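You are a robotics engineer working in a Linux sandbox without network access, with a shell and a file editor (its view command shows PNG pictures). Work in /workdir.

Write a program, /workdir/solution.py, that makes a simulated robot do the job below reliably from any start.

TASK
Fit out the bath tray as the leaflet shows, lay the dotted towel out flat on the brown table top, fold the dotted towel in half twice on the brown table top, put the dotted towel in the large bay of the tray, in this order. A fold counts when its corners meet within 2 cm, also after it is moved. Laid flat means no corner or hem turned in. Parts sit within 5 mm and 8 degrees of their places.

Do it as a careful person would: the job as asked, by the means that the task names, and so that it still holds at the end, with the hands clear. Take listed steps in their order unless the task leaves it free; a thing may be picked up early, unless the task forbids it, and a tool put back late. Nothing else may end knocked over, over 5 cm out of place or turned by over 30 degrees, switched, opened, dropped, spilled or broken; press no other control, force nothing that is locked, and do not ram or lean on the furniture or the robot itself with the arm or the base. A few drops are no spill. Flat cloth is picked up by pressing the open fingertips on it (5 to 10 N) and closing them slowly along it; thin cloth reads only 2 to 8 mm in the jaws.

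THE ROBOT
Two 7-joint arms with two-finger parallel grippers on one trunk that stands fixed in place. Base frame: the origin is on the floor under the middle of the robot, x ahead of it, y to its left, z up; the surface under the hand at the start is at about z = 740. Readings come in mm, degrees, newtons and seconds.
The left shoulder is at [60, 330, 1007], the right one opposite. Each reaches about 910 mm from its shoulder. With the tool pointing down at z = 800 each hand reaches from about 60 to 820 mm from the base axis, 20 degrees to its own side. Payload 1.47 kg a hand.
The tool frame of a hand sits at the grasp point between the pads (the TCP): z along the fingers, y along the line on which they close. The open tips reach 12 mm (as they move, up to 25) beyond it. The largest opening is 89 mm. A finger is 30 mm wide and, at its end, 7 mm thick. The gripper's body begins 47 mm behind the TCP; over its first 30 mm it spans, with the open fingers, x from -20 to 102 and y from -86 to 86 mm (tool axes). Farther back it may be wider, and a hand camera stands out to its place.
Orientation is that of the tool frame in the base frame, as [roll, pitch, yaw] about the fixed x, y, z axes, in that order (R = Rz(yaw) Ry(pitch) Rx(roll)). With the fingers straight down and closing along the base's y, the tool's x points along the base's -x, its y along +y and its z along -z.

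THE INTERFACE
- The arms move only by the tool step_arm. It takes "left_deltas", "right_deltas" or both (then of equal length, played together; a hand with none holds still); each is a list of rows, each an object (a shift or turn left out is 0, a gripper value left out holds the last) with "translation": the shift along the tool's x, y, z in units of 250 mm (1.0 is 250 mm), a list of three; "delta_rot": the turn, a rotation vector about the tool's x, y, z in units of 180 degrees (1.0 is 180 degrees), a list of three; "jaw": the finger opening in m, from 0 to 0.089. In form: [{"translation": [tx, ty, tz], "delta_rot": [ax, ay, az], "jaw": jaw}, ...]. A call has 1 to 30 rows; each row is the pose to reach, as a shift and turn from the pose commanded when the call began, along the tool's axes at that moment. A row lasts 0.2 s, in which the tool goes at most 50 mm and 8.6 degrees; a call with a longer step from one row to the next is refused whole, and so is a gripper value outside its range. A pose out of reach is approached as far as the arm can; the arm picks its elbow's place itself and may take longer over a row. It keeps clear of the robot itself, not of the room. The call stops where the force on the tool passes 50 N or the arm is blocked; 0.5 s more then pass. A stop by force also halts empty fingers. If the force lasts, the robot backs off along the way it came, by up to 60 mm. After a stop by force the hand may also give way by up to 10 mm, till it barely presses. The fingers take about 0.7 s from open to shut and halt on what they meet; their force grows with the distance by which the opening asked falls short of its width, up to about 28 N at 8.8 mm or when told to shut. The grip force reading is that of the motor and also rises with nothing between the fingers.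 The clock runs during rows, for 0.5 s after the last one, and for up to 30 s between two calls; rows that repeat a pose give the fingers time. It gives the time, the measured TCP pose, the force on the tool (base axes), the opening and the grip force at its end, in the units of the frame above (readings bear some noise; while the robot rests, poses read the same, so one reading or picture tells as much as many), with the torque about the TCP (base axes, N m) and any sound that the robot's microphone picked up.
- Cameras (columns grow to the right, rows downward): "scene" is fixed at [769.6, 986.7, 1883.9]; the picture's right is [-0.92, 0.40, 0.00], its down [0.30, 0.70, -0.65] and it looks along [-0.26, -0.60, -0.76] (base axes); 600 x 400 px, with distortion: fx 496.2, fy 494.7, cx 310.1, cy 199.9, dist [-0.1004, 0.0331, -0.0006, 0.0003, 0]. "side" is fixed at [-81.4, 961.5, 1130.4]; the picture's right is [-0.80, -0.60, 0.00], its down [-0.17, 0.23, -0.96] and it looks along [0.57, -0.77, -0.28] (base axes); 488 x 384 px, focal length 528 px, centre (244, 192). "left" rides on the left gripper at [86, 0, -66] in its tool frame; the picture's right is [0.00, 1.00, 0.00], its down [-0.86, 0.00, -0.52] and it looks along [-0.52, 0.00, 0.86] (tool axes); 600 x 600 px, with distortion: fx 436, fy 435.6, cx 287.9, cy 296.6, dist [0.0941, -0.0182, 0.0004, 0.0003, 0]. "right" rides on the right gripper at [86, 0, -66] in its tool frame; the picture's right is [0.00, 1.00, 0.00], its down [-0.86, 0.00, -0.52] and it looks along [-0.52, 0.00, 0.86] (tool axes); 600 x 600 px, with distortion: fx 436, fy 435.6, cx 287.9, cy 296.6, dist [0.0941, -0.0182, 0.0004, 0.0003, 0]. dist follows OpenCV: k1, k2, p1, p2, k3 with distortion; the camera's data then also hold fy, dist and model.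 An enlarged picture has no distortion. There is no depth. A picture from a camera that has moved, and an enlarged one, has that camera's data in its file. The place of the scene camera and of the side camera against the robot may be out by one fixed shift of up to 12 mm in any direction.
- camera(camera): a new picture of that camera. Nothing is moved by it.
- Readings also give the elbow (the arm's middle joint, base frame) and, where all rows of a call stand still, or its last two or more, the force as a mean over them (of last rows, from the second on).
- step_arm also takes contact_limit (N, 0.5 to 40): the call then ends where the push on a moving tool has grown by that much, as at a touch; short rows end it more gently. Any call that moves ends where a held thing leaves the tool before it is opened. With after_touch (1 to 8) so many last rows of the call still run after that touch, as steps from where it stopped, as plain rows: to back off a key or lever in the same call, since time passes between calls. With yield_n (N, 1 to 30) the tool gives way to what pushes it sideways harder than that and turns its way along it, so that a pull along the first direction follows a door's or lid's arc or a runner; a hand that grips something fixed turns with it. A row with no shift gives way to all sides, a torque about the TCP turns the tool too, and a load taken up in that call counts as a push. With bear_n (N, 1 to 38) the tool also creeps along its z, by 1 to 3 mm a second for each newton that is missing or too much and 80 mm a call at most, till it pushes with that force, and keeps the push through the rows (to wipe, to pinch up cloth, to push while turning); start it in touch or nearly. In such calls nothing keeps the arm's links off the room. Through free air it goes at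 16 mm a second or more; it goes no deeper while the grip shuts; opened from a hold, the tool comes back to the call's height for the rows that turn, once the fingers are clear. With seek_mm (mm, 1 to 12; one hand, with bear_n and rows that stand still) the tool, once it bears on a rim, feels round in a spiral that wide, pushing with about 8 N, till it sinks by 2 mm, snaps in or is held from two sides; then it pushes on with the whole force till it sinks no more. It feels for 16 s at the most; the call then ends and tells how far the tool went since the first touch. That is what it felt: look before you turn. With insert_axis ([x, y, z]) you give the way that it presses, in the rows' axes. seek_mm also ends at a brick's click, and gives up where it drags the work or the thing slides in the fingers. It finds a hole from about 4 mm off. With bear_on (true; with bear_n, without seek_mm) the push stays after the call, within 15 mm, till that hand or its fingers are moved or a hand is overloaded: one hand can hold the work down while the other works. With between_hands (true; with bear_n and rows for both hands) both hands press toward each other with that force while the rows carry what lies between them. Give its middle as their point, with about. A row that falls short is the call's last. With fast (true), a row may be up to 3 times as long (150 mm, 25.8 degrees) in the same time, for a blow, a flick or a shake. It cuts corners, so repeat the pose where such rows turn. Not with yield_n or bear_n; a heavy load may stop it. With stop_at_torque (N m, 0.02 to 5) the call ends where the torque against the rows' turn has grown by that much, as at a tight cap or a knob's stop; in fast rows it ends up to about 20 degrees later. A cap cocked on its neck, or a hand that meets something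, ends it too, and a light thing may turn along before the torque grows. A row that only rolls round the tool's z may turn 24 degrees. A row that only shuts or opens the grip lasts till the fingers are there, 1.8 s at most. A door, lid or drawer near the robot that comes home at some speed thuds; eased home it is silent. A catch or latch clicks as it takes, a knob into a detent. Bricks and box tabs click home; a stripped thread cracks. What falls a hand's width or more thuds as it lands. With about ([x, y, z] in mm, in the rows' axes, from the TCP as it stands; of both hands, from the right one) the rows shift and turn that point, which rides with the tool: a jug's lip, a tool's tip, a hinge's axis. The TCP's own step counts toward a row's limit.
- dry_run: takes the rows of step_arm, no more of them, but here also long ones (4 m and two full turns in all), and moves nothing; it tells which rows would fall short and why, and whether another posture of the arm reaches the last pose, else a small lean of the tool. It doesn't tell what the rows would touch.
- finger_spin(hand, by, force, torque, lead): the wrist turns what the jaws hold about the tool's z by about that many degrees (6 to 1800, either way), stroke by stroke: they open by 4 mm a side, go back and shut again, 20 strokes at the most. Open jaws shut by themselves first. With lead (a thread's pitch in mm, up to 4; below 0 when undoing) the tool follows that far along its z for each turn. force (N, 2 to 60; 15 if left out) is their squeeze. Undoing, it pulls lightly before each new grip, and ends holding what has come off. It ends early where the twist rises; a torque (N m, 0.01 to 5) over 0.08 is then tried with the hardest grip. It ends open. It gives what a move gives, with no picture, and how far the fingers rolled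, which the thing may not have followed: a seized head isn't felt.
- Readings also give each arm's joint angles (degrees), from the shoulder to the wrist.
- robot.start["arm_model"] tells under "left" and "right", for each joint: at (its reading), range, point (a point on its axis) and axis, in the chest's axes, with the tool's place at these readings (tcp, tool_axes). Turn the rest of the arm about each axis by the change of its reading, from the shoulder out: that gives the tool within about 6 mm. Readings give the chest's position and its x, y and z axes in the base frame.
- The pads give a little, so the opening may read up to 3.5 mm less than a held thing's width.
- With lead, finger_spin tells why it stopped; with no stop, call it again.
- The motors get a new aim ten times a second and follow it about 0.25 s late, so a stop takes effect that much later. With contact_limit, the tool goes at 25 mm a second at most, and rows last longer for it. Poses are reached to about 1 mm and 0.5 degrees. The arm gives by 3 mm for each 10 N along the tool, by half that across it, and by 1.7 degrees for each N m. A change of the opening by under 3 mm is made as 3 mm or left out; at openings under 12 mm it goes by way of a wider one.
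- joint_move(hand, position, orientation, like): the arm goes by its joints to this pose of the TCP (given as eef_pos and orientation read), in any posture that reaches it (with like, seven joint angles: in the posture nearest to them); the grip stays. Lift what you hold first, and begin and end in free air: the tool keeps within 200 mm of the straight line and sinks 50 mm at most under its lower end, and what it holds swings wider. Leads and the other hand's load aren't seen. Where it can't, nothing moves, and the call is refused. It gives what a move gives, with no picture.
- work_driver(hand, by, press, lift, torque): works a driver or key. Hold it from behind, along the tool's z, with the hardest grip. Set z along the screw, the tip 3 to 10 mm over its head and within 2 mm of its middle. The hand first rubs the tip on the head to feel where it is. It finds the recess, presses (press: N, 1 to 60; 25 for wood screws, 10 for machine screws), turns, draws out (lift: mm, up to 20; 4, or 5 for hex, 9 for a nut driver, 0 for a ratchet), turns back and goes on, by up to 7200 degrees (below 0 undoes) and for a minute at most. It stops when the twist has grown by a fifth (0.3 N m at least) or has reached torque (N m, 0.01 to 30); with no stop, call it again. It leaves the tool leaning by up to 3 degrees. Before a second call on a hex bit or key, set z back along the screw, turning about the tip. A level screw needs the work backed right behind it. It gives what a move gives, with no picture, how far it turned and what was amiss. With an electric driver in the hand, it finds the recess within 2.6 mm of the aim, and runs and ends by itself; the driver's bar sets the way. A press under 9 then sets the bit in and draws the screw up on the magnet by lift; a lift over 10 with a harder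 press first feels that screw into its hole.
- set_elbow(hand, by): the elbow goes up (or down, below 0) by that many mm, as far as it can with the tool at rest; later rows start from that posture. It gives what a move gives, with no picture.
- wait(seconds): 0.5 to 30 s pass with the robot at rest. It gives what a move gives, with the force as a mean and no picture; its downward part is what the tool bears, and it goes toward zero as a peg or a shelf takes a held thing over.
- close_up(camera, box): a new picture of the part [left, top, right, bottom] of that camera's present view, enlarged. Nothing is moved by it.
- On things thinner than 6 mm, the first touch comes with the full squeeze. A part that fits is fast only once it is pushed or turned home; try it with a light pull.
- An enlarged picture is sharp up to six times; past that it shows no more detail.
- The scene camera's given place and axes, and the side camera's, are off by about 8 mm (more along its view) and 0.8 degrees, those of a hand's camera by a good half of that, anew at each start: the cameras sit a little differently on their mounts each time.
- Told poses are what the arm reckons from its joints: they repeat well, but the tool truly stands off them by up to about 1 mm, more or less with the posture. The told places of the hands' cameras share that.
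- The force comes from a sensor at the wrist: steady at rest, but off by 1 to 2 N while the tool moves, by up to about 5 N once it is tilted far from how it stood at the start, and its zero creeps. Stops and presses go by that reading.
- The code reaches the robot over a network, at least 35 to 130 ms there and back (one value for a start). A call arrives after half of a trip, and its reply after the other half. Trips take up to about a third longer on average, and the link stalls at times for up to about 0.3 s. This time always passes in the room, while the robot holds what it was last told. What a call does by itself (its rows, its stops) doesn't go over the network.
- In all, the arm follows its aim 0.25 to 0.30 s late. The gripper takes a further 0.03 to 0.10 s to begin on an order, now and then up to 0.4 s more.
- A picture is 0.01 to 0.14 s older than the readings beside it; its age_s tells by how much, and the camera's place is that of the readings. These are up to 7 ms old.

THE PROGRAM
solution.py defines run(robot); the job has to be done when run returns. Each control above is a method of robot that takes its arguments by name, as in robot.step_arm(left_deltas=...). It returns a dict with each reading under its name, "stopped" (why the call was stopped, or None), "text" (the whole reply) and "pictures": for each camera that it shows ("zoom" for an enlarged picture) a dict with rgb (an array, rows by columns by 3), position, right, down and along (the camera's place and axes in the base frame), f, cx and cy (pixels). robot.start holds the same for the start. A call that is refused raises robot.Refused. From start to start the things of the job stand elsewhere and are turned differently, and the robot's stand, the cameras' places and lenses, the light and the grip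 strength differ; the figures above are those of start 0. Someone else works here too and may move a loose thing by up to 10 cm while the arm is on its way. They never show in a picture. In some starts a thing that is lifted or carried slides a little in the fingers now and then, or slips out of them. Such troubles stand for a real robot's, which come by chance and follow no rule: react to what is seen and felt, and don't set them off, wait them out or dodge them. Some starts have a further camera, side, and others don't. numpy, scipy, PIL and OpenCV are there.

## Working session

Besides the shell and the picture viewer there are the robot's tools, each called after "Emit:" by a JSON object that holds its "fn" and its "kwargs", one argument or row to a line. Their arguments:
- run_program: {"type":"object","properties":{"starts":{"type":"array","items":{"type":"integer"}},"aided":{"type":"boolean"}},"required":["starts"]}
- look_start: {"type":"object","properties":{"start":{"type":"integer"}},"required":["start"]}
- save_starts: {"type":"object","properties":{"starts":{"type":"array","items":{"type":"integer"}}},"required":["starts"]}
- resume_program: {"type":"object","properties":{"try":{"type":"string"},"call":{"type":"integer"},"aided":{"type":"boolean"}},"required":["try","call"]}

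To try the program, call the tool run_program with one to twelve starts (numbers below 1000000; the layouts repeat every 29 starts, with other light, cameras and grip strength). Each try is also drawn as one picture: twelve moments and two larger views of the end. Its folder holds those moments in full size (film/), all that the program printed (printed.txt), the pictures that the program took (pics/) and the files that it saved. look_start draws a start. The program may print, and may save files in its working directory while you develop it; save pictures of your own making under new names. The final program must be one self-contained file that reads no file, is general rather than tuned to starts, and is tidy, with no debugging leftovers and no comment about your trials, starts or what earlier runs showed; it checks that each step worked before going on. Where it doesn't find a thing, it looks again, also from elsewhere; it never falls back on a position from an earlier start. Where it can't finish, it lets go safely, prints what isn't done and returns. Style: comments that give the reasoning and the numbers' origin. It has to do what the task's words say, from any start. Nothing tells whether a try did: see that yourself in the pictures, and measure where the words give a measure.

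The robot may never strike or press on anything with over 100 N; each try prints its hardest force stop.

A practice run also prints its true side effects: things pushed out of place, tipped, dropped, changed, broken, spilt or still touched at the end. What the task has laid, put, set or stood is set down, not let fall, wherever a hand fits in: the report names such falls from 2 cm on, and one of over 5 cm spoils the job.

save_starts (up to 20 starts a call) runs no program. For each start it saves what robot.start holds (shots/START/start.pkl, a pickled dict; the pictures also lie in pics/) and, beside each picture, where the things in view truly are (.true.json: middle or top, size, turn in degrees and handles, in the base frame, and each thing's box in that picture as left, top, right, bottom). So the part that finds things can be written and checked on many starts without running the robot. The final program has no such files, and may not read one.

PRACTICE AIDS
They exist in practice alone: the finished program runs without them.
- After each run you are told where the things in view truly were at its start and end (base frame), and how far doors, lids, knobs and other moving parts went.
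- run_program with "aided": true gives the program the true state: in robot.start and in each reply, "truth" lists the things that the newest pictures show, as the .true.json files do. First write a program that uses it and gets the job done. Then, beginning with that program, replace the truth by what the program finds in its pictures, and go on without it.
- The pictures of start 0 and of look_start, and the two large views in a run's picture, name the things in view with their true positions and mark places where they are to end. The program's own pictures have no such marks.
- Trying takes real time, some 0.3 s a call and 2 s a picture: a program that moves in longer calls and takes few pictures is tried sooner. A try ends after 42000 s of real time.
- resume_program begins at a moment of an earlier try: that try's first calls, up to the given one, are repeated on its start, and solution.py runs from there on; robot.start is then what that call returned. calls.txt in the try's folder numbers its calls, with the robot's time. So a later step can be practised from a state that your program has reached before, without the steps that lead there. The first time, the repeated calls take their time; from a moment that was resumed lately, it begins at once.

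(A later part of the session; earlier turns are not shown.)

```bash
cd /workdir; cat src/h_towel.py
```

```text
# ---------------------------------------------------------------------------------------------
# Handling cloth
# ---------------------------------------------------------------------------------------------

LAYER = 1.9             # the cloth's thickness, as the fingertips feel it
BITE = 36.0             # how far in from a corner the inner finger comes down
SKEWS = (0, 10, -10, 20, -20)
AHEAD, LEFTWARD = np.eye(2)


def fingertips(pose):
    """The middle of the shut fingers' ends (30 by 14), at the height of their lowest edge."""
    axes = tool_axes(pose)
    return pose[:3] + axes[:, 2] * tip_length(0) - UP * (abs(axes[2, :2]) @ [15, 7])


def tip_pose(hand, point, heading, lean=(0, 0), kept=np.zeros(2)):
    """The pose with the shut fingertips at this point, turned and leant as the arm needs it.

    Its lean in the direction `kept` is not lessened for that.
    """
    pose = np.array([*point, heading, *lean], float)
    roll, outward = wrist_roll(hand, pose), unit(pose[:2] - shoulder(hand)[:2])
    pose[3] += SIDE[hand] * (np.clip(roll, -158, 158) - roll)
    for _ in range(40):
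        pose[:3] += point - fingertips(pose)
        spare = spare_reach(hand, pose)
        if 7 < spare < 500:
            break
        change = outward * np.sign(100 - spare)
        pose[4:] += unit(change - min(change @ kept, 0) * kept)
    return pose


def pad_end(pose, opening, side):
    """The lower edge of the pad that stands to this side."""
    axes = tool_axes(pose)
    return pose[:3] + axes @ [0, np.sign(axes[:2, 1] @ side) * opening / 2, tip_length(opening)]


def with_pad_at(point, attitude, opening, side):
    """The pose with this heading and lean that has that edge at the point."""
    pose = np.array([*point, *attitude], float)
    return shifted(pose, point - pad_end(pose, opening, side))


def arms_meet(poses, margin=0):
    """Seen from above, a wrist has to stay 130 from the other forearm, and the hands 8 apart."""
    wrists = {hand: (pose[:3] - 247 * tool_axes(pose)[:, 2])[:2] for hand, pose in poses.items()}
    arms = min(norm(np.linspace(wrists[hand], shoulder(hand)[:2]) - wrists[OTHER[hand]]).min()
               for hand in SIDE)
    hands = clearance(poses['left'], 30, np.vstack(hand_parts(poses['right'], 30)), floor=False)
    return min(arms - 130, hands - 8) < margin


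def lean_apart(poses, hands):
    """Lean these hands to their own sides, about their fingertips, till the arms are clear."""
    poses = dict(poses)
    for hand in list(hands) * 14:
        pose = poses[hand]
        if -SIDE[hand] * pose[5] > 34 or not arms_meet(poses):
            break
        poses[hand] = tip_pose(hand, fingertips(pose), pose[3], pose[4:] - [0, 3 * SIDE[hand]])
    return poses


def kept_apart(ways):
    """The same ways, with the hands leaning apart wherever two come close."""
    if len(ways) == 1:
        return ways
    stages = [lean_apart(zip(ways, poses), SIDE) for poses in zip(*ways.values())]
    return {hand: [stage[hand] for stage in stages] for hand in ways}


class Pinch:
    """A hand's way to take cloth, with the jaws closing along the tip's inward way.

    The inner finger comes down `bite` in from the edge and stays, while the outer one sweeps
    the edge up to it. `facing` is the side to which the hand's camera looks.
    """

    def __init__(self, hand, tip, facing, layers=1):
        self.hand, self.tip, self.facing, self.layers = hand, tip, facing, layers
        self.bite = BITE + 8 * (layers - 1)     # the outer layers have farther to go round
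        self.opening = self.bite + 10
        shut, wide = at_height([tip.bite(self.bite), tip.bite(self.bite / 2 - 5)], TABLE)
        heading = in_range(hand, [*wide, angle_of(tip.inward) + 90 * facing, 0, 0])[3]
        self.hover = tip_pose(hand, wide + 140 * UP, heading)
        self.inward, lean = toward(self.hover[3] - 90 * facing), 0
        for point, opening in ((shut, 0), (wide, self.opening)):
            straddle = self.straddle(layers * LAYER - 1, opening)
            lean = tip_pose(hand, point, heading, lean + straddle, self.inward)[4:] - straddle
        self.pose = tip_pose(hand, wide, heading, lean, self.inward)
        self.strain = norm(self.pose[4:])
        # Lifting straight up would drag the towel along.
        self.lifted = tip_pose(hand, shut + [*12 * self.inward, 24], heading)
        # On which side of the jaws, along the tool's x, a true corner's long hem comes out.
        self.long_side = 0 if tip.hems is None else -np.sign(toward(self.pose[3]) @ tip.hems[0])

    def straddle(self, step, opening):
        """The lean that has the outer finger on the table and the inner one a step higher."""
        return np.degrees(step / (max(opening, 0.3 * self.opening) + 7)) * self.inward


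class ClothHands:
    """Looks at the towel, takes it, carries it and lets go of it."""

    def __init__(self, cell):
        self.cell = cell
        self.centre = None      # about where the towel is
        self.outline = None     # as the last overview showed it
        self.holds = {}         # by hand: the pinch with which it has the towel

    # Looking -----------------------------------------------------------------------------------

    def find(self):
        cell = self.cell
        for lookouts in (LOOKOUTS, MORE_LOOKOUTS):
            if len(cell.heap) == 0:
                cell.note_heap([view for hand in SIDE for view in cell.scan(hand, lookouts)])
        if len(cell.heap) == 0:
            raise Trouble('the towel was not found')
        self.centre, cell.heap = np.median(cell.heap, 0)[:2], np.empty((0, 3))

    def overview(self, height=520, top=TABLE + LAYER):
        """See the whole towel from above, with a hand that holds nothing."""
        cell = self.cell
        if self.centre is None:
            self.find()
        far_right = self.centre[1] < max(-180, cell.things[TRAY].centre[1] + 143)
        hand = 'right' if 'left' in self.holds or far_right and not self.holds else 'left'
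        if OTHER[hand] not in self.holds:
            cell.park(OTHER[hand])
        for _ in range(3):
            # Aimed short of the middle, as the fingers fill the picture's lowest third.
            point = at_height(self.centre - 0.22 * height * AHEAD, TABLE)
            view = cell.look_at(hand, point, height, 180, 10)
            cloth = Cloth(view, self.centre, 330, top + 1, cell.hand_parts(OTHER[hand]))
            if cloth.area < 5000:
                self.centre = None
                raise Trouble('the towel is no longer where it was')
            last, self.centre, self.outline = self.centre, cloth.box().mean(0), cloth.outline
            if self.holds or not cloth.cut.any() or norm(self.centre - last) < 15:
                break
        return cloth

    def aim(self, pinch, leeway):
        """Go over the place and look again; a single corner is measured anew from there."""
        cell, hand, tip = self.cell, pinch.hand, pinch.tip
        self.make_room(hand, pinch.pose, pinch.hover)
        cell.travel(hand, pinch.hover, OPEN)
        cloth = Cloth(cell.look(hand), tip.place, 110, covers=cell.hand_parts(OTHER[hand]))
        for seen in cloth.tips() if pinch.layers == 1 else ():
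            shift = norm(seen.place - tip.place)
            if shift < leeway and seen.inward @ tip.inward > 0.6:
                aimed = Pinch(hand, seen, pinch.facing)
                better = seen.hems is not None or tip.hems is None or shift > 10
                return aimed if better and self.can_pinch(aimed) else pinch
        near = cloth.outline[~cloth.cut & (norm(cloth.outline - tip.place) < 70)]
        if len(near) == 0 or np.quantile(cKDTree(self.outline).query(near)[0], 0.6) > leeway / 2:
            raise Trouble('the towel has moved')
        return pinch

    # Taking and letting go ---------------------------------------------------------------------

    def is_clear(self, hand, way, opening):
        points = self.cell.obstacles()
        return (all(reachable(hand, pose) for pose in way)
                and all(clearance(pose, opening, points) > 2 for pose in way[::-1]))

    def first_clear(self, plans, opening=10):
        for ways in map(kept_apart, plans):
            if all(self.is_clear(hand, way, opening) for hand, way in ways.items()):
                return ways
        raise Trouble('there is no room to lay the towel')

    def can_pinch(self, pinch, margin=0):
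        """Leant by more than 10 degrees, a pad's far end stands 5 mm off the cloth."""
        opening = pinch.opening + 2 * (pinch.layers - 1 + margin)
        return (pinch.strain + margin < 10.5 and pinch.pose[0] > self.cell.table_edge
                and self.is_clear(pinch.hand, [pinch.hover, pinch.pose], opening))

    def fitting(self, hand, tip, facing, layers, margin=0):
        """The pinch at this tip, a little askew if there is no room for it otherwise."""
        tips = [Tip(tip.place, toward(angle_of(tip.inward) + skew)) for skew in SKEWS]
        pinches = [Pinch(hand, each, facing, layers) for each in tips]
        return next((pinch for pinch in pinches if self.can_pinch(pinch, margin)), pinches[0])

    def make_room(self, hand, *way):
        """Get the other hand out of the way of these poses: it parks, or leans if it has cloth."""
        cell, other = self.cell, OTHER[hand]
        for pose in way:
            poses = {hand: pose, other: cell.pose(other)}
            if other in self.holds and arms_meet(poses):
                leant = lean_apart(poses, [other])[other]
                cell.move(self.first_clear({other: [shifted(leant, rise * UP)]}
                                           for rise in (0, 20, 40)))
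            elif other not in self.holds and arms_meet(poses, 35):
                cell.park(other)

    def touch(self, hand, pose, opening, height):
        """Feel down toward a pose from that far above; gives it as it is at the first touch."""
        cell = self.cell
        cell.move({hand: shifted(pose, height * UP)}, opening=opening)
        cell.glide({hand: shifted(pose, -5 * UP)}, step=4, contact_limit=3)
        return lifted_to(pose, cell.place(hand)[2] + 0.3 * max(cell.force(hand)[2], 0))

    def close_on(self, pinch):
        """Press the open fingertips down, shut them slowly and lift what they have."""
        cell, hand, widest = self.cell, pinch.hand, pinch.opening
        self.make_room(hand, pinch.pose, pinch.lifted)
        pose = self.touch(hand, pinch.pose, widest, 20 if pinch.tip.score > 0.6 else 45)
        anchor = pad_end(pose, widest, pinch.inward)
        gap = np.clip(pad_end(pose, widest, -pinch.inward)[2] - TABLE - 1, 0, 9) * pinch.tip.free

        def standing(opening):
            leant = pose + [0, 0, 0, 0, *pinch.straddle(gap, opening)]
            return shifted(leant, anchor - pad_end(leant, opening, pinch.inward))

        if gap > LAYER:
            anchor = pad_end(self.touch(hand, standing(widest), widest, 6), widest, pinch.inward)
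        openings = np.r_[widest, np.linspace(widest, 0, int(widest / 6) + 2), 0, 0]
        # Arm and pads give 0.45 mm a newton, so 3.5 mm past the first touch press with 8 N. The
        # fingers are a row late, and a row that moved them alone would wait for them.
        path = [shifted(standing(opening), (0.4 * (row % 2) - 3.7) * UP)
                for row, opening in enumerate([widest, *openings[:-1]])]
        cell.play({hand: path}, openings)
        cell.glide({hand: pinch.lifted}, step=15)
        if self.has_cloth(hand):
            self.holds[hand] = pinch

    def has_cloth(self, hand):
        return 1.0 < self.cell.opening(hand) < 22

    def take(self, *pinches):
        """Pinch with one hand after the other; one that misses looks and tries again."""
        if not all(map(self.can_pinch, pinches)):
            raise Trouble('the hands cannot take the towel where it lies')
        for pinch in pinches:
            for leeway in (25, 50, 50):
                if pinch.hand not in self.holds:
                    self.close_on(self.aim(pinch, leeway))
            if pinch.hand not in self.holds:
                raise Trouble(f'the {pinch.hand} hand does not get hold of the towel')

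    def carry(self, ways, step=30):
        self.cell.move(ways, step=step)
        if not all(map(self.has_cloth, self.holds)):
            raise Trouble('the towel slipped out')

    def let_go(self, hand, outward, floor=TABLE, reach=24):
        """Open, and lay the end that stood in the jaws over outward, as the cloth keeps a bend.

        The inner finger stays at first, then swings round the bend so as not to drag, and pats
        the end down at `reach` from there.
        """
        cell, pose = self.cell, self.cell.pose(hand)
        root = at_height(fingertips(pose), floor)
        openings = np.array([10, 20, 30, 30])
        marks = [(0, 7), *zip(openings / 2, [8] * 4), (15, 18),
                 *zip(15 + reach * np.array([0.6, 0.9, 1]), (18, 10, 0))]
        points = [root + [*out * outward, rise] for out, rise in marks]
        # Close to the leaflet the hand leans away from it, and at worst leaves the swing out.
        way = self.first_clear(({hand: [tip_pose(hand, point, pose[3], (lean, 0))
                                        for point in points[:count]]}
                                for count in (9 if reach else 6, 6) for lean in (0, 10, 20, 30)),
                               30)[hand]
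        self.make_room(hand, way[0])
        if norm(pose - way[0]) > 4:
            cell.glide({hand: way[0]})
        cell.play({hand: way[1:5]}, openings)
        self.holds.pop(hand, None)
        if way[6:]:
            cell.glide({hand: way[5:]}, step=6, contact_limit=5)
        cell.move({hand: [backed_off(cell.pose(hand), 40), backed_off(way[3], 100)]})

    # Smoothing ---------------------------------------------------------------------------------

    def iron(self, edges, top=TABLE + LAYER, depth=55):
        """Flatten what is curled or turned over at these hands' edges, whose top is that high.

        It is a pinch played backward: the inner finger holds the cloth down `depth` in, while
        the outer one skims outward, rising a little to lift a hook over, and pats the very edge.
        """
        cell = self.cell
        ahead = np.r_[depth - 20, depth - 20, np.linspace(depth - 20, 2, int(depth / 8)), 2, 2, 2]
        openings = depth - 7 - ahead        # the finger's end is 7 thick
        heights = np.interp(ahead, (2, 11, 23, 40), (2, 5, 3.5, 3))
        heights[-2:] = -4

        def way(hand, edge, facing, tilt):
            pin = at_height(edge.bite(depth), top - 2.5)
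            heading = in_range(hand, [*pin, angle_of(edge.inward) + 90 * facing, 0, 0])[3]
            upright = tip_pose(hand, at_height(edge.bite(depth / 2), top), heading,
                               tilt * toward(heading))
            poses = []
            for opening, height in zip(np.r_[openings[0], openings[:-1]], np.r_[3, heights[:-1]]):
                lean = min((height + 1) / (opening + 7), 0.14)
                pose = upright.copy()
                pose[4:] -= (np.degrees(lean) + upright[4:] @ edge.inward) * edge.inward
                lift = 7 * max(lean, 0) + 15 * abs(tool_axes(pose)[2, 0])
                poses.append(shifted(pose, pin + lift * UP - pad_end(pose, opening, edge.inward)))
            return [shifted(poses[0], 7 * UP), *poses, shifted(poses[-1], 15 * UP)]

        ways = {}
        for skew, (hand, edge) in itertools.product(SKEWS, edges.items()):
            if hand in ways:
                continue
            edge = Tip(edge.place, toward(angle_of(edge.inward) + skew))
            options = [way(hand, edge, facing, tilt) for tilt in (0, 8, -8) for facing in (1, -1)]
            heading = cell.pose(hand)[3]
            for each in sorted(options, key=lambda way: 20 * norm(way[-1][4:])
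                               + abs(way[0][3] - heading)):
                if self.is_clear(hand, [each[0], each[-2]], depth - 9):
                    ways.setdefault(hand, each)
        together = len(ways) == 2 and not arms_meet({hand: way[0] for hand, way in ways.items()})
        for group in [ways] if together else [{hand: ways[hand]} for hand in ways]:
            for hand, poses in group.items():
                self.make_room(hand, poses[0])
                cell.travel(hand, shifted(poses[0], 45 * UP), openings[0])
            cell.move({hand: poses[0] for hand, poses in group.items()}, step=25)
            cell.play(group, np.r_[openings[0], openings, openings[-1]])
            cell.move({hand: shifted(poses[-1], 80 * UP) for hand, poses in group.items()})

    def point_at(self, hand, corner, top):
        """Bring the shut fingers over the cloth inside a corner; gives the pose that is on it."""
        cell, point = self.cell, at_height(corner.bite(34), top)
        for spin, lean in itertools.product((90, 135, 45, 0), (0, 12, 24)):
            headings = [in_range(hand, [*point, heading, 0, 0])[3]
                        for heading in angle_of(corner.inward) + spin + np.array([0, 180])]
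            for heading in sorted(headings, key=lambda heading: abs(heading - cell.pose(hand)[3])):
                pose = tip_pose(hand, point, heading, -lean * corner.inward)
                if self.is_clear(hand, [pose], 25):
                    self.make_room(hand, pose)
                    cell.travel(hand, shifted(pose, 60 * UP), 0)
                    return pose
        raise Trouble(f'the {hand} hand cannot get at a corner')

    def slide(self, corners, shifts, top=TABLE + LAYER):
        """Press these hands' fingertips on near corners, and take the top layer through shifts."""
        cell, ways = self.cell, {}
        for hand, corner in corners.items():
            pose = self.touch(hand, self.point_at(hand, corner, top - 2), 0, 18)
            marks = np.repeat([(0, 0), *shifts[hand]], 2, 0)    # 2 mm past the touch are 4 N
            ways[hand] = [shifted(pose, [*shift, -2]) for shift in marks]
            ways[hand].append(shifted(ways[hand][-1], 16 * UP))
        cell.move(ways, step=9)
        cell.move({hand: shifted(way[-1], 75 * UP) for hand, way in ways.items()})
```

```bash
cd /workdir; cat src/a_rig.py src/g_cloth.py
```

```text
"""Fit out the bath tray, lay the dotted towel flat, fold it twice and stow it in the tray.

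Everything is found with the two hand cameras: the fixed cameras stand anywhere in the room
and are often hidden by the arms. Lengths are in mm, angles in degrees, forces in N, and
places are in the base frame unless a comment says otherwise.
"""
import contextlib
import itertools

import cv2
import numpy as np
from scipy.optimize import least_squares
from scipy.spatial import cKDTree
from scipy.spatial.transform import Rotation

TABLE = 740.0                       # height of the table top, from the robot's description
SIDE = {'left': 1, 'right': -1}     # sign of y on each arm's own side
OTHER = {'left': 'right', 'right': 'left'}
UP = np.array([0.0, 0.0, 1.0])
OPEN = 89.0                         # the largest finger opening


class Trouble(Exception):
    """A step did not work; the caller looks again and tries anew."""


# A picture that shows nothing of use can also upset the arithmetic of a fit.
TROUBLES = (Trouble, ValueError, cv2.error)


# ---------------------------------------------------------------------------------------------
# Geometry
# ---------------------------------------------------------------------------------------------

def norm(vector):
    return np.linalg.norm(vector, axis=-1)


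def unit(vector):
    vector = np.asarray(vector, float)
    return vector / (norm(vector)[..., None] + 1e-12)


def angle_of(vector):
    return np.degrees(np.arctan2(vector[1], vector[0]))


def toward(angle):
    """The level unit vector(s) at this angle from the base's x."""
    return np.stack([np.cos(np.radians(angle)), np.sin(np.radians(angle))], -1)


def wrap(angle, period=360):
    return (angle + period / 2) % period - period / 2


def turn(vector):
    """Rotation matrix for a rotation vector in degrees."""
    return cv2.Rodrigues(np.radians(np.asarray(vector, float)))[0]


def at_height(xy, z):
    """Level point(s), or the x and y of 3-D ones, put at height z."""
    xy = np.asarray(xy, float)[..., :2]
    return np.concatenate([xy, np.broadcast_to(z, xy.shape[:-1])[..., None]], -1)


def grid(*axes):
    return np.stack(np.meshgrid(*axes, indexing='ij'), -1).reshape(-1, len(axes)).astype(float)


# ---------------------------------------------------------------------------------------------
# The arms
#
# A pose is [x, y, z, heading, lean x, lean y]. The heading is the direction of the tool's -x
# (the way the hand camera looks) with the fingers down; the lean then tips the fingers toward
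# the base's x and y. Headings are not wrapped: they follow the last joint through its range.
# ---------------------------------------------------------------------------------------------

def tool_axes(pose):
    return turn([pose[5], -pose[4], 0]) @ turn(UP * pose[3]) @ np.diag([-1.0, 1.0, -1.0])


def pose_from(place, axes, near):
    """The pose with these tool axes whose heading is within half a turn of `near`."""
    lean = unit(axes[:2, 2]) * np.degrees(np.arccos(np.clip(-axes[2, 2], -1, 1)))
    heading = angle_of(-turn([-lean[1], lean[0], 0]) @ axes[:, 0])
    return np.array([*place, near + wrap(heading - near), *lean])


def shifted(pose, shift):
    return np.array([*(np.asarray(pose[:3]) + shift), *pose[3:]])


def lifted_to(pose, z):
    return np.array([pose[0], pose[1], z, *pose[3:]])


def tip_length(opening):
    """How far the tips reach past the TCP: they swing on 55 mm links, from 12 (open) to 25."""
    return np.sqrt(55 ** 2 - (opening / 2 - 9) ** 2) - 30


def shoulder(hand):
    return np.array([60.0, SIDE[hand] * 330.0, 1007.0])


def wrist_roll(hand, pose):
    """About the last joint's angle; it is 0 with the camera on the side away from the shoulder."""
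    return SIDE[hand] * (pose[3] - angle_of(pose[:3] - shoulder(hand))) - 180


def in_range(hand, pose):
    """The same pose, with the heading that lies within the last joint's one turn."""
    pose = np.array(pose, float)
    roll = wrist_roll(hand, pose)
    pose[3] += SIDE[hand] * (wrap(roll) - roll)
    return pose


def spare_reach(hand, pose):
    """How much farther the arm could stretch.

    From arm_model: the wrist's centre lies 247 behind the TCP and 76 to the shoulder's side of
    the tool's axis, and upper arm and forearm are 649 long together.
    """
    along = tool_axes(pose)[:, 2]
    back = shoulder(hand) - (pose[:3] - 247 * along)
    return 649 - norm(back - 76 * unit(back - along * (back @ along)))


def reachable(hand, pose):
    """Neither stretched out nor folded up, and 10 degrees short of the last joint's stops."""
    return 5 < spare_reach(hand, pose) < 505 and abs(wrist_roll(hand, pose)) < 165


class Arms:
    """Moves the hands through poses and keeps the latest readings."""

    def __init__(self, robot):
        self.robot = robot
        self.readings = robot.start

    def call(self, control, **arguments):
        try:
            reply = getattr(self.robot, control)(**arguments)
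        except self.robot.Refused as refusal:
            raise Trouble(f'{control} was refused: {refusal}') from refusal
        if 'left_eef_pos' in reply:
            self.readings = reply
        return reply

    def place(self, hand):
        return np.array(self.readings[hand + '_eef_pos'])

    def axes(self, hand):
        angles = self.readings[hand + '_orientation']
        return Rotation.from_euler('xyz', angles, degrees=True).as_matrix()

    def opening(self, hand):
        return self.readings[hand + '_gripper_width']

    def force(self, hand):
        return np.array(self.readings[hand + '_contact_force'])

    def pose(self, hand):
        roll = self.readings[hand + '_joint angles'][6]
        near = angle_of(self.place(hand) - shoulder(hand)) + SIDE[hand] * (180 + roll)
        return pose_from(self.place(hand), self.axes(hand), near)

    def row(self, hand, pose, opening):
        axes = self.axes(hand)
        spin = Rotation.from_matrix(axes.T @ tool_axes(pose)).as_rotvec() / np.pi
        row = {'translation': ((pose[:3] - self.place(hand)) @ axes / 250).tolist(),
               'delta_rot': spin.tolist()}
        if opening is not None:
            row['jaw'] = float(opening) / 1000
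        return row

    def play(self, paths, openings, **options):
        """Run one pose a row, 30 rows a call; gives the reason if the robot stopped early."""
        for first in range(0, len(openings), 30):
            part = slice(first, first + 30)
            rows = {hand + '_deltas': [self.row(hand, *aim)
                                       for aim in zip(path[part], openings[part])]
                    for hand, path in paths.items()}
            stopped = self.call('step_arm', **rows, **options)['stopped']
            if stopped:
                return stopped
        return None

    def glide(self, ways, step=45.0, opening=None, **options):
        """Move each hand in straight lines through its poses, the hands keeping in step.

        A row may go 50 mm and 8.6 degrees; the rest is room for the gap between the measured
        and the commanded pose.
        """
        ways = {hand: np.vstack([self.pose(hand), way]) for hand, way in ways.items()}
        legs = np.diff(list(ways.values()), axis=1)
        counts = np.maximum(norm(legs[..., :3]) / step,
                            (abs(legs[..., 3]) + norm(legs[..., 4:])) / 7.7).max(0)
        marks = np.concatenate([[0], np.cumsum(np.floor(counts) + 1)])
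        ticks = np.arange(1, marks[-1] + 1)
        paths = {hand: np.stack([np.interp(ticks, marks, column) for column in way.T], 1)
                 for hand, way in ways.items()}
        return self.play(paths, [opening] * len(ticks), **options)

    def move(self, ways, **options):
        """Glide, and insist on arriving."""
        stopped = self.glide(ways, **options)
        if stopped:
            raise Trouble(f'the move was stopped: {stopped}')
        for hand, way in ways.items():
            if norm(np.atleast_2d(way)[-1, :3] - self.place(hand)) > 12:
                raise Trouble(f'the {hand} hand fell short')

    def by_joints(self, hand, pose):
        """Go to a pose, or stay at it, with the elbow upright over the shoulder."""
        angles = Rotation.from_matrix(tool_axes(pose)).as_euler('xyz', degrees=True)
        bearing = -SIDE[hand] * angle_of(pose[:3] - shoulder(hand))
        self.call('joint_move', hand=hand, position=pose[:3].tolist(), orientation=angles.tolist(),
                  like=[float(bearing), -20, 0, 110, 0, 70, float(wrist_roll(hand, pose))])

    def mind_elbow(self, hand):
        """As the hand turns, its elbow drifts sideways and down, toward whatever stands there."""
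        aside = toward(angle_of(self.place(hand) - shoulder(hand)) + 90)
        if abs((self.readings[hand + '_elbow'] - shoulder(hand))[:2] @ aside) > 120:
            with contextlib.suppress(Trouble):
                self.call('set_elbow', hand=hand, by=300)

    def grip(self, opening, *hands):
        self.call('step_arm', **{hand + '_deltas': [{'jaw': opening / 1000}] for hand in hands})


# ---------------------------------------------------------------------------------------------
# Reading the towel
#
# Its dots stand in 30 rows parallel to the short hems, 13.7 apart both ways, every other row set
# off by half. Places on the cloth are (along the long hem, along the short hem) from a corner.
# A fold cuts through dots and a hem never does, which tells a corner from a mere point.
# ---------------------------------------------------------------------------------------------

LONG, SHORT = 410.0, 320.0
HALF_PITCH = 6.83
GLARE = 1.5             # by how much the white cloth's outline seems to lie outside its hem


class CornerPattern:
    """The dots round a corner; the row along its short hem is a full one or an offset one."""

    def __init__(self, offset):
        steps = grid(range(-3, 10, 2), range(10))
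        steps = steps[((steps[:, 0] // 2 + steps[:, 1] + offset) % 2 == 1) & (steps.sum(1) < 11)]
        dots = HALF_PITCH * steps[np.argsort(steps.max(1) + steps.sum(1) / 2)]
        self.dots = dots[dots.min(1) > 0]
        self.left_out = dots[(dots[:, 0] > 0) & (dots[:, 1] == 0)][:2]  # the hem would cut them
        self.beyond = dots[(dots[:, 0] < 0) & (dots[:, 1] > 0)][:5]

    def carry(self, found, places):
        """Where places on the cloth lie, going by the nearest of the dots found so far."""
        known = np.c_[self.dots[:found.shape[1]], np.ones(found.shape[1])]
        shares = []
        for place in places:
            weights = np.exp(-norm(known[:, :2] - place) / 9)
            shares.append([*place, 1] @ np.linalg.pinv(known * weights[:, None]) * weights)
        return np.array(shares) @ found

    def hems(self, found):
        """What a millimetre along either hem comes to on the table."""
        known = self.dots[:found.shape[1]]
        return np.linalg.pinv(known - known.mean(0)) @ found


class Tip:
    """A place to take the towel by. A true corner has `hems`: its long and its short one's way."""

    def __init__(self, place, inward, hems=None, score=1.0, free=1.0):
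        self.place, self.inward, self.hems = place, unit(inward), hems
        self.score = score      # how surely it is a corner
        self.free = free        # the share of bare table round it
        self.missing = 0.0      # by how much the cloth falls short of it

    def bite(self, depth):
        return self.place + depth * self.inward

    def moved(self, shift):
        return Tip(self.place + shift, self.inward)


class Cloth:
    """The towel as one view shows it."""

    def __init__(self, view, centre, radius, z=TABLE + 3, covers=()):
        self.plan = plan = Plan(view, centre[:2] - radius, centre[:2] + radius, z, 0.6, covers)
        dots = dots_of(plan).astype(np.uint8)
        self.dots = plan.low + cv2.connectedComponentsWithStats(dots)[3][1:] * plan.step
        near = plan.seen & (cv2.distanceTransform(1 - dots, cv2.DIST_L2, 3) * plan.step < 13)
        red, blue = np.moveaxis(plan.tones[..., :2] + plan.tones[..., 2:], -1, 0)
        brightest = cv2.dilate(blur(blue, 1), disc(6 / plan.step))
        # The tray's floor can be as bright as the cloth, but is as warm in colour as the table;
        # white comes out about 0.4 cooler, and the dots more still.
        cool = near * blur(blue - red, 1)
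        self.white = (cool > 0.18) & (blue > np.maximum(brightest - 0.5, 0.3))
        self.mask = self.white | (cool > 0.45)
        solid = cv2.morphologyEx(self.mask.astype(np.uint8), cv2.MORPH_CLOSE, disc(3))
        contours, _ = cv2.findContours(cv2.morphologyEx(solid, cv2.MORPH_OPEN, disc(3)),
                                       cv2.RETR_EXTERNAL, cv2.CHAIN_APPROX_NONE)
        contour = max(contours, key=cv2.contourArea, default=np.zeros((1, 1, 2), np.int32))
        self.area = cv2.contourArea(contour) * plan.step ** 2
        self.outline = plan.low + contour[:, 0] * plan.step
        inner_sight = cv2.erode(plan.seen.astype(np.uint8), disc(5), borderValue=0)
        self.cut = self.share(inner_sight, self.outline[None])[0] < 0.5

    def share(self, mask, points):
        return sample(mask.astype(np.float32), (points - self.plan.low) / self.plan.step)

    def match(self, pattern):
        """Try every three neighbouring dots as the first three of a corner.

        The pattern has to go on from them inward, and to end at both hems with a white margin.
        """
        tree = cKDTree(self.dots)
        near = tree.query(self.dots, 7)[1]
        found = np.vstack([self.dots[near[:, [0, *pair]]]
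                           for pair in itertools.permutations(range(1, 7), 2)])
        fit, weights = 0, 1 / pattern.dots[3:].sum(1)
        for place, weight in zip(pattern.dots[3:], weights / weights.sum()):
            guess = pattern.carry(found, [place])
            miss, index = tree.query(guess)
            found = np.hstack([found, np.where(miss[..., None] < 4.5, self.dots[index], guess)])
            fit = fit + weight * np.clip(1.4 - miss[:, 0] / 4, 0, 1)

        def beside_hems(mask, inset, line):
            return np.minimum(*[self.share(mask, pattern.carry(found, places)).mean(1)
                                for places in (grid([inset], line), grid(line, [inset]))])

        margin = beside_hems(self.white, 2.0, np.arange(3, 46, 2))
        free = beside_hems(self.plan.seen & ~self.mask, -5, np.arange(0, 30, 2))
        left_out = self.share(self.white, pattern.carry(found, pattern.left_out + [0, 2])).mean(1)
        goes_on = (tree.query(pattern.carry(found, pattern.beyond))[0] < 3).mean(1)
        hems = pattern.hems(found[:, :7])
        most, least = np.linalg.svd(hems, compute_uv=False).T
        regular = np.clip(2 * least - 0.6, 0, 1) * np.clip(4.6 - 3 * most, 0, 1)
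        scores = fit * regular * margin * (0.5 + 0.5 * left_out) * np.minimum(1.2 - goes_on, 1)
        places = pattern.carry(found, [(0, 0)])[:, 0]
        return [Tip(places[k], hems[k].sum(0), unit(hems[k]), scores[k], free[k])
                for k in np.flatnonzero(scores > 0.62)]

    def corners(self):
        """The true corners that lie open, on the table or on other cloth; the surest first."""
        corners = []
        if len(self.dots) > 12:
            matches = self.match(CornerPattern(0)) + self.match(CornerPattern(1))
            for corner in sorted(matches, key=lambda corner: -corner.score - corner.free):
                if all(norm(corner.place - other.place) > 20 for other in corners):
                    corners.append(corner)
        return corners

    def tips(self):
        """Corners that can be taken alone, then the outline's other sharp points."""
        tips = [corner for corner in self.corners() if corner.free > 0.8]
        arms = unit([np.roll(self.outline, way * 42, 0) - self.outline for way in (1, -1)])
        inward = unit(arms.sum(0))
        convex = self.share(self.mask, (self.outline + 8 * inward)[None])[0] > 0.5
        whole = ~(self.cut | np.roll(self.cut, 20) | np.roll(self.cut, -20))
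        sharpness = np.where(convex & whole, (arms[0] * arms[1]).sum(1), -1)
        for k in np.argsort(-sharpness)[:np.sum(sharpness > -0.75)]:
            if all(norm(self.outline[k] - other.place) > 30 for other in tips):
                tips.append(Tip(self.outline[k], inward[k], score=0.2 + 0.2 * sharpness[k]))
        return tips

    def box(self):
        """The corners of the least rectangle round it: near right, near left, far right, far left."""
        points = cv2.boxPoints(cv2.minAreaRect(self.outline.astype(np.float32))).astype(float)
        return np.array([max(points, key=lambda point: point @ way) for way in grid((-1, 1), (-1, 1))])

    def frame(self):
        """The same four as the hems give them, whatever has become of the corners themselves.

        Each is where the two sides' lines cross, fitted over 90 mm beside what is missing.
        """
        box, frame = self.box(), []
        for k, corner in enumerate(box):
            axes = unit(box[[k ^ 1, k ^ 2]] - corner)
            local, fits = (self.outline - corner) @ axes.T, []
            start = np.clip(1.5 * norm(local).min() + 8, 30, 90)
            for along, across in (local.T, local.T[::-1]):
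                side = (abs(along - start - 45) < 45) & (across < 0.5 * along + 10)
                fits.append(np.polyfit(along[side], across[side], 1) if side.sum() > 30 else (0, 30))
            (slope_a, offset_a), (slope_b, offset_b) = fits
            crossing = np.linalg.solve([[-slope_a, 1], [1, -slope_b]], [offset_a, offset_b])
            frame.append(Tip(corner + (crossing + GLARE) @ axes, axes.sum(0)))
            frame[k].missing = norm(self.outline - frame[k].place).min()
        return frame

    def stray(self, corner):
        """How far the outline's corner is from where it was; nothing if it is out of sight.

        Its very tip may stand up and so seem displaced, so the hems next to it have the last word.
        """
        axes = toward(angle_of(corner.inward) + np.array([-45, 45]))
        local = (self.outline[~self.cut] - corner.place) @ axes.T
        local = local[norm(local) < 80]
        point = min(local, key=sum, default=np.full(2, 99))
        if norm(point) > 40:
            return np.zeros(2)
        beside = local - point
        sides = (abs(beside[:, ::-1] - 26) < 14) & (abs(beside) < 10)
        return (point + [np.median(across[side]) if side.sum() > 12 else 0
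                         for across, side in zip(beside.T, sides.T)]) @ axes

    def middle(self, first, second):
        """The middle of the side between two corners of the frame, facing the opposite one."""
        places = np.array([corner.place for corner in self.frame()])
        middle = places[[first, second]].mean(0)
        return Tip(middle, places.mean(0) - middle)

    def sides(self):
        """The lengths of the frame's right, left, near and far side."""
        places = np.array([corner.place for corner in self.frame()])
        return norm(places[[0, 1, 0, 2]] - places[[2, 3, 1, 3]])

    def measures(self, depth, width):
        """Tells if it is about that deep (along x) and wide."""
        return abs(self.sides() - np.repeat((depth, width), 2)).max() < 30
```

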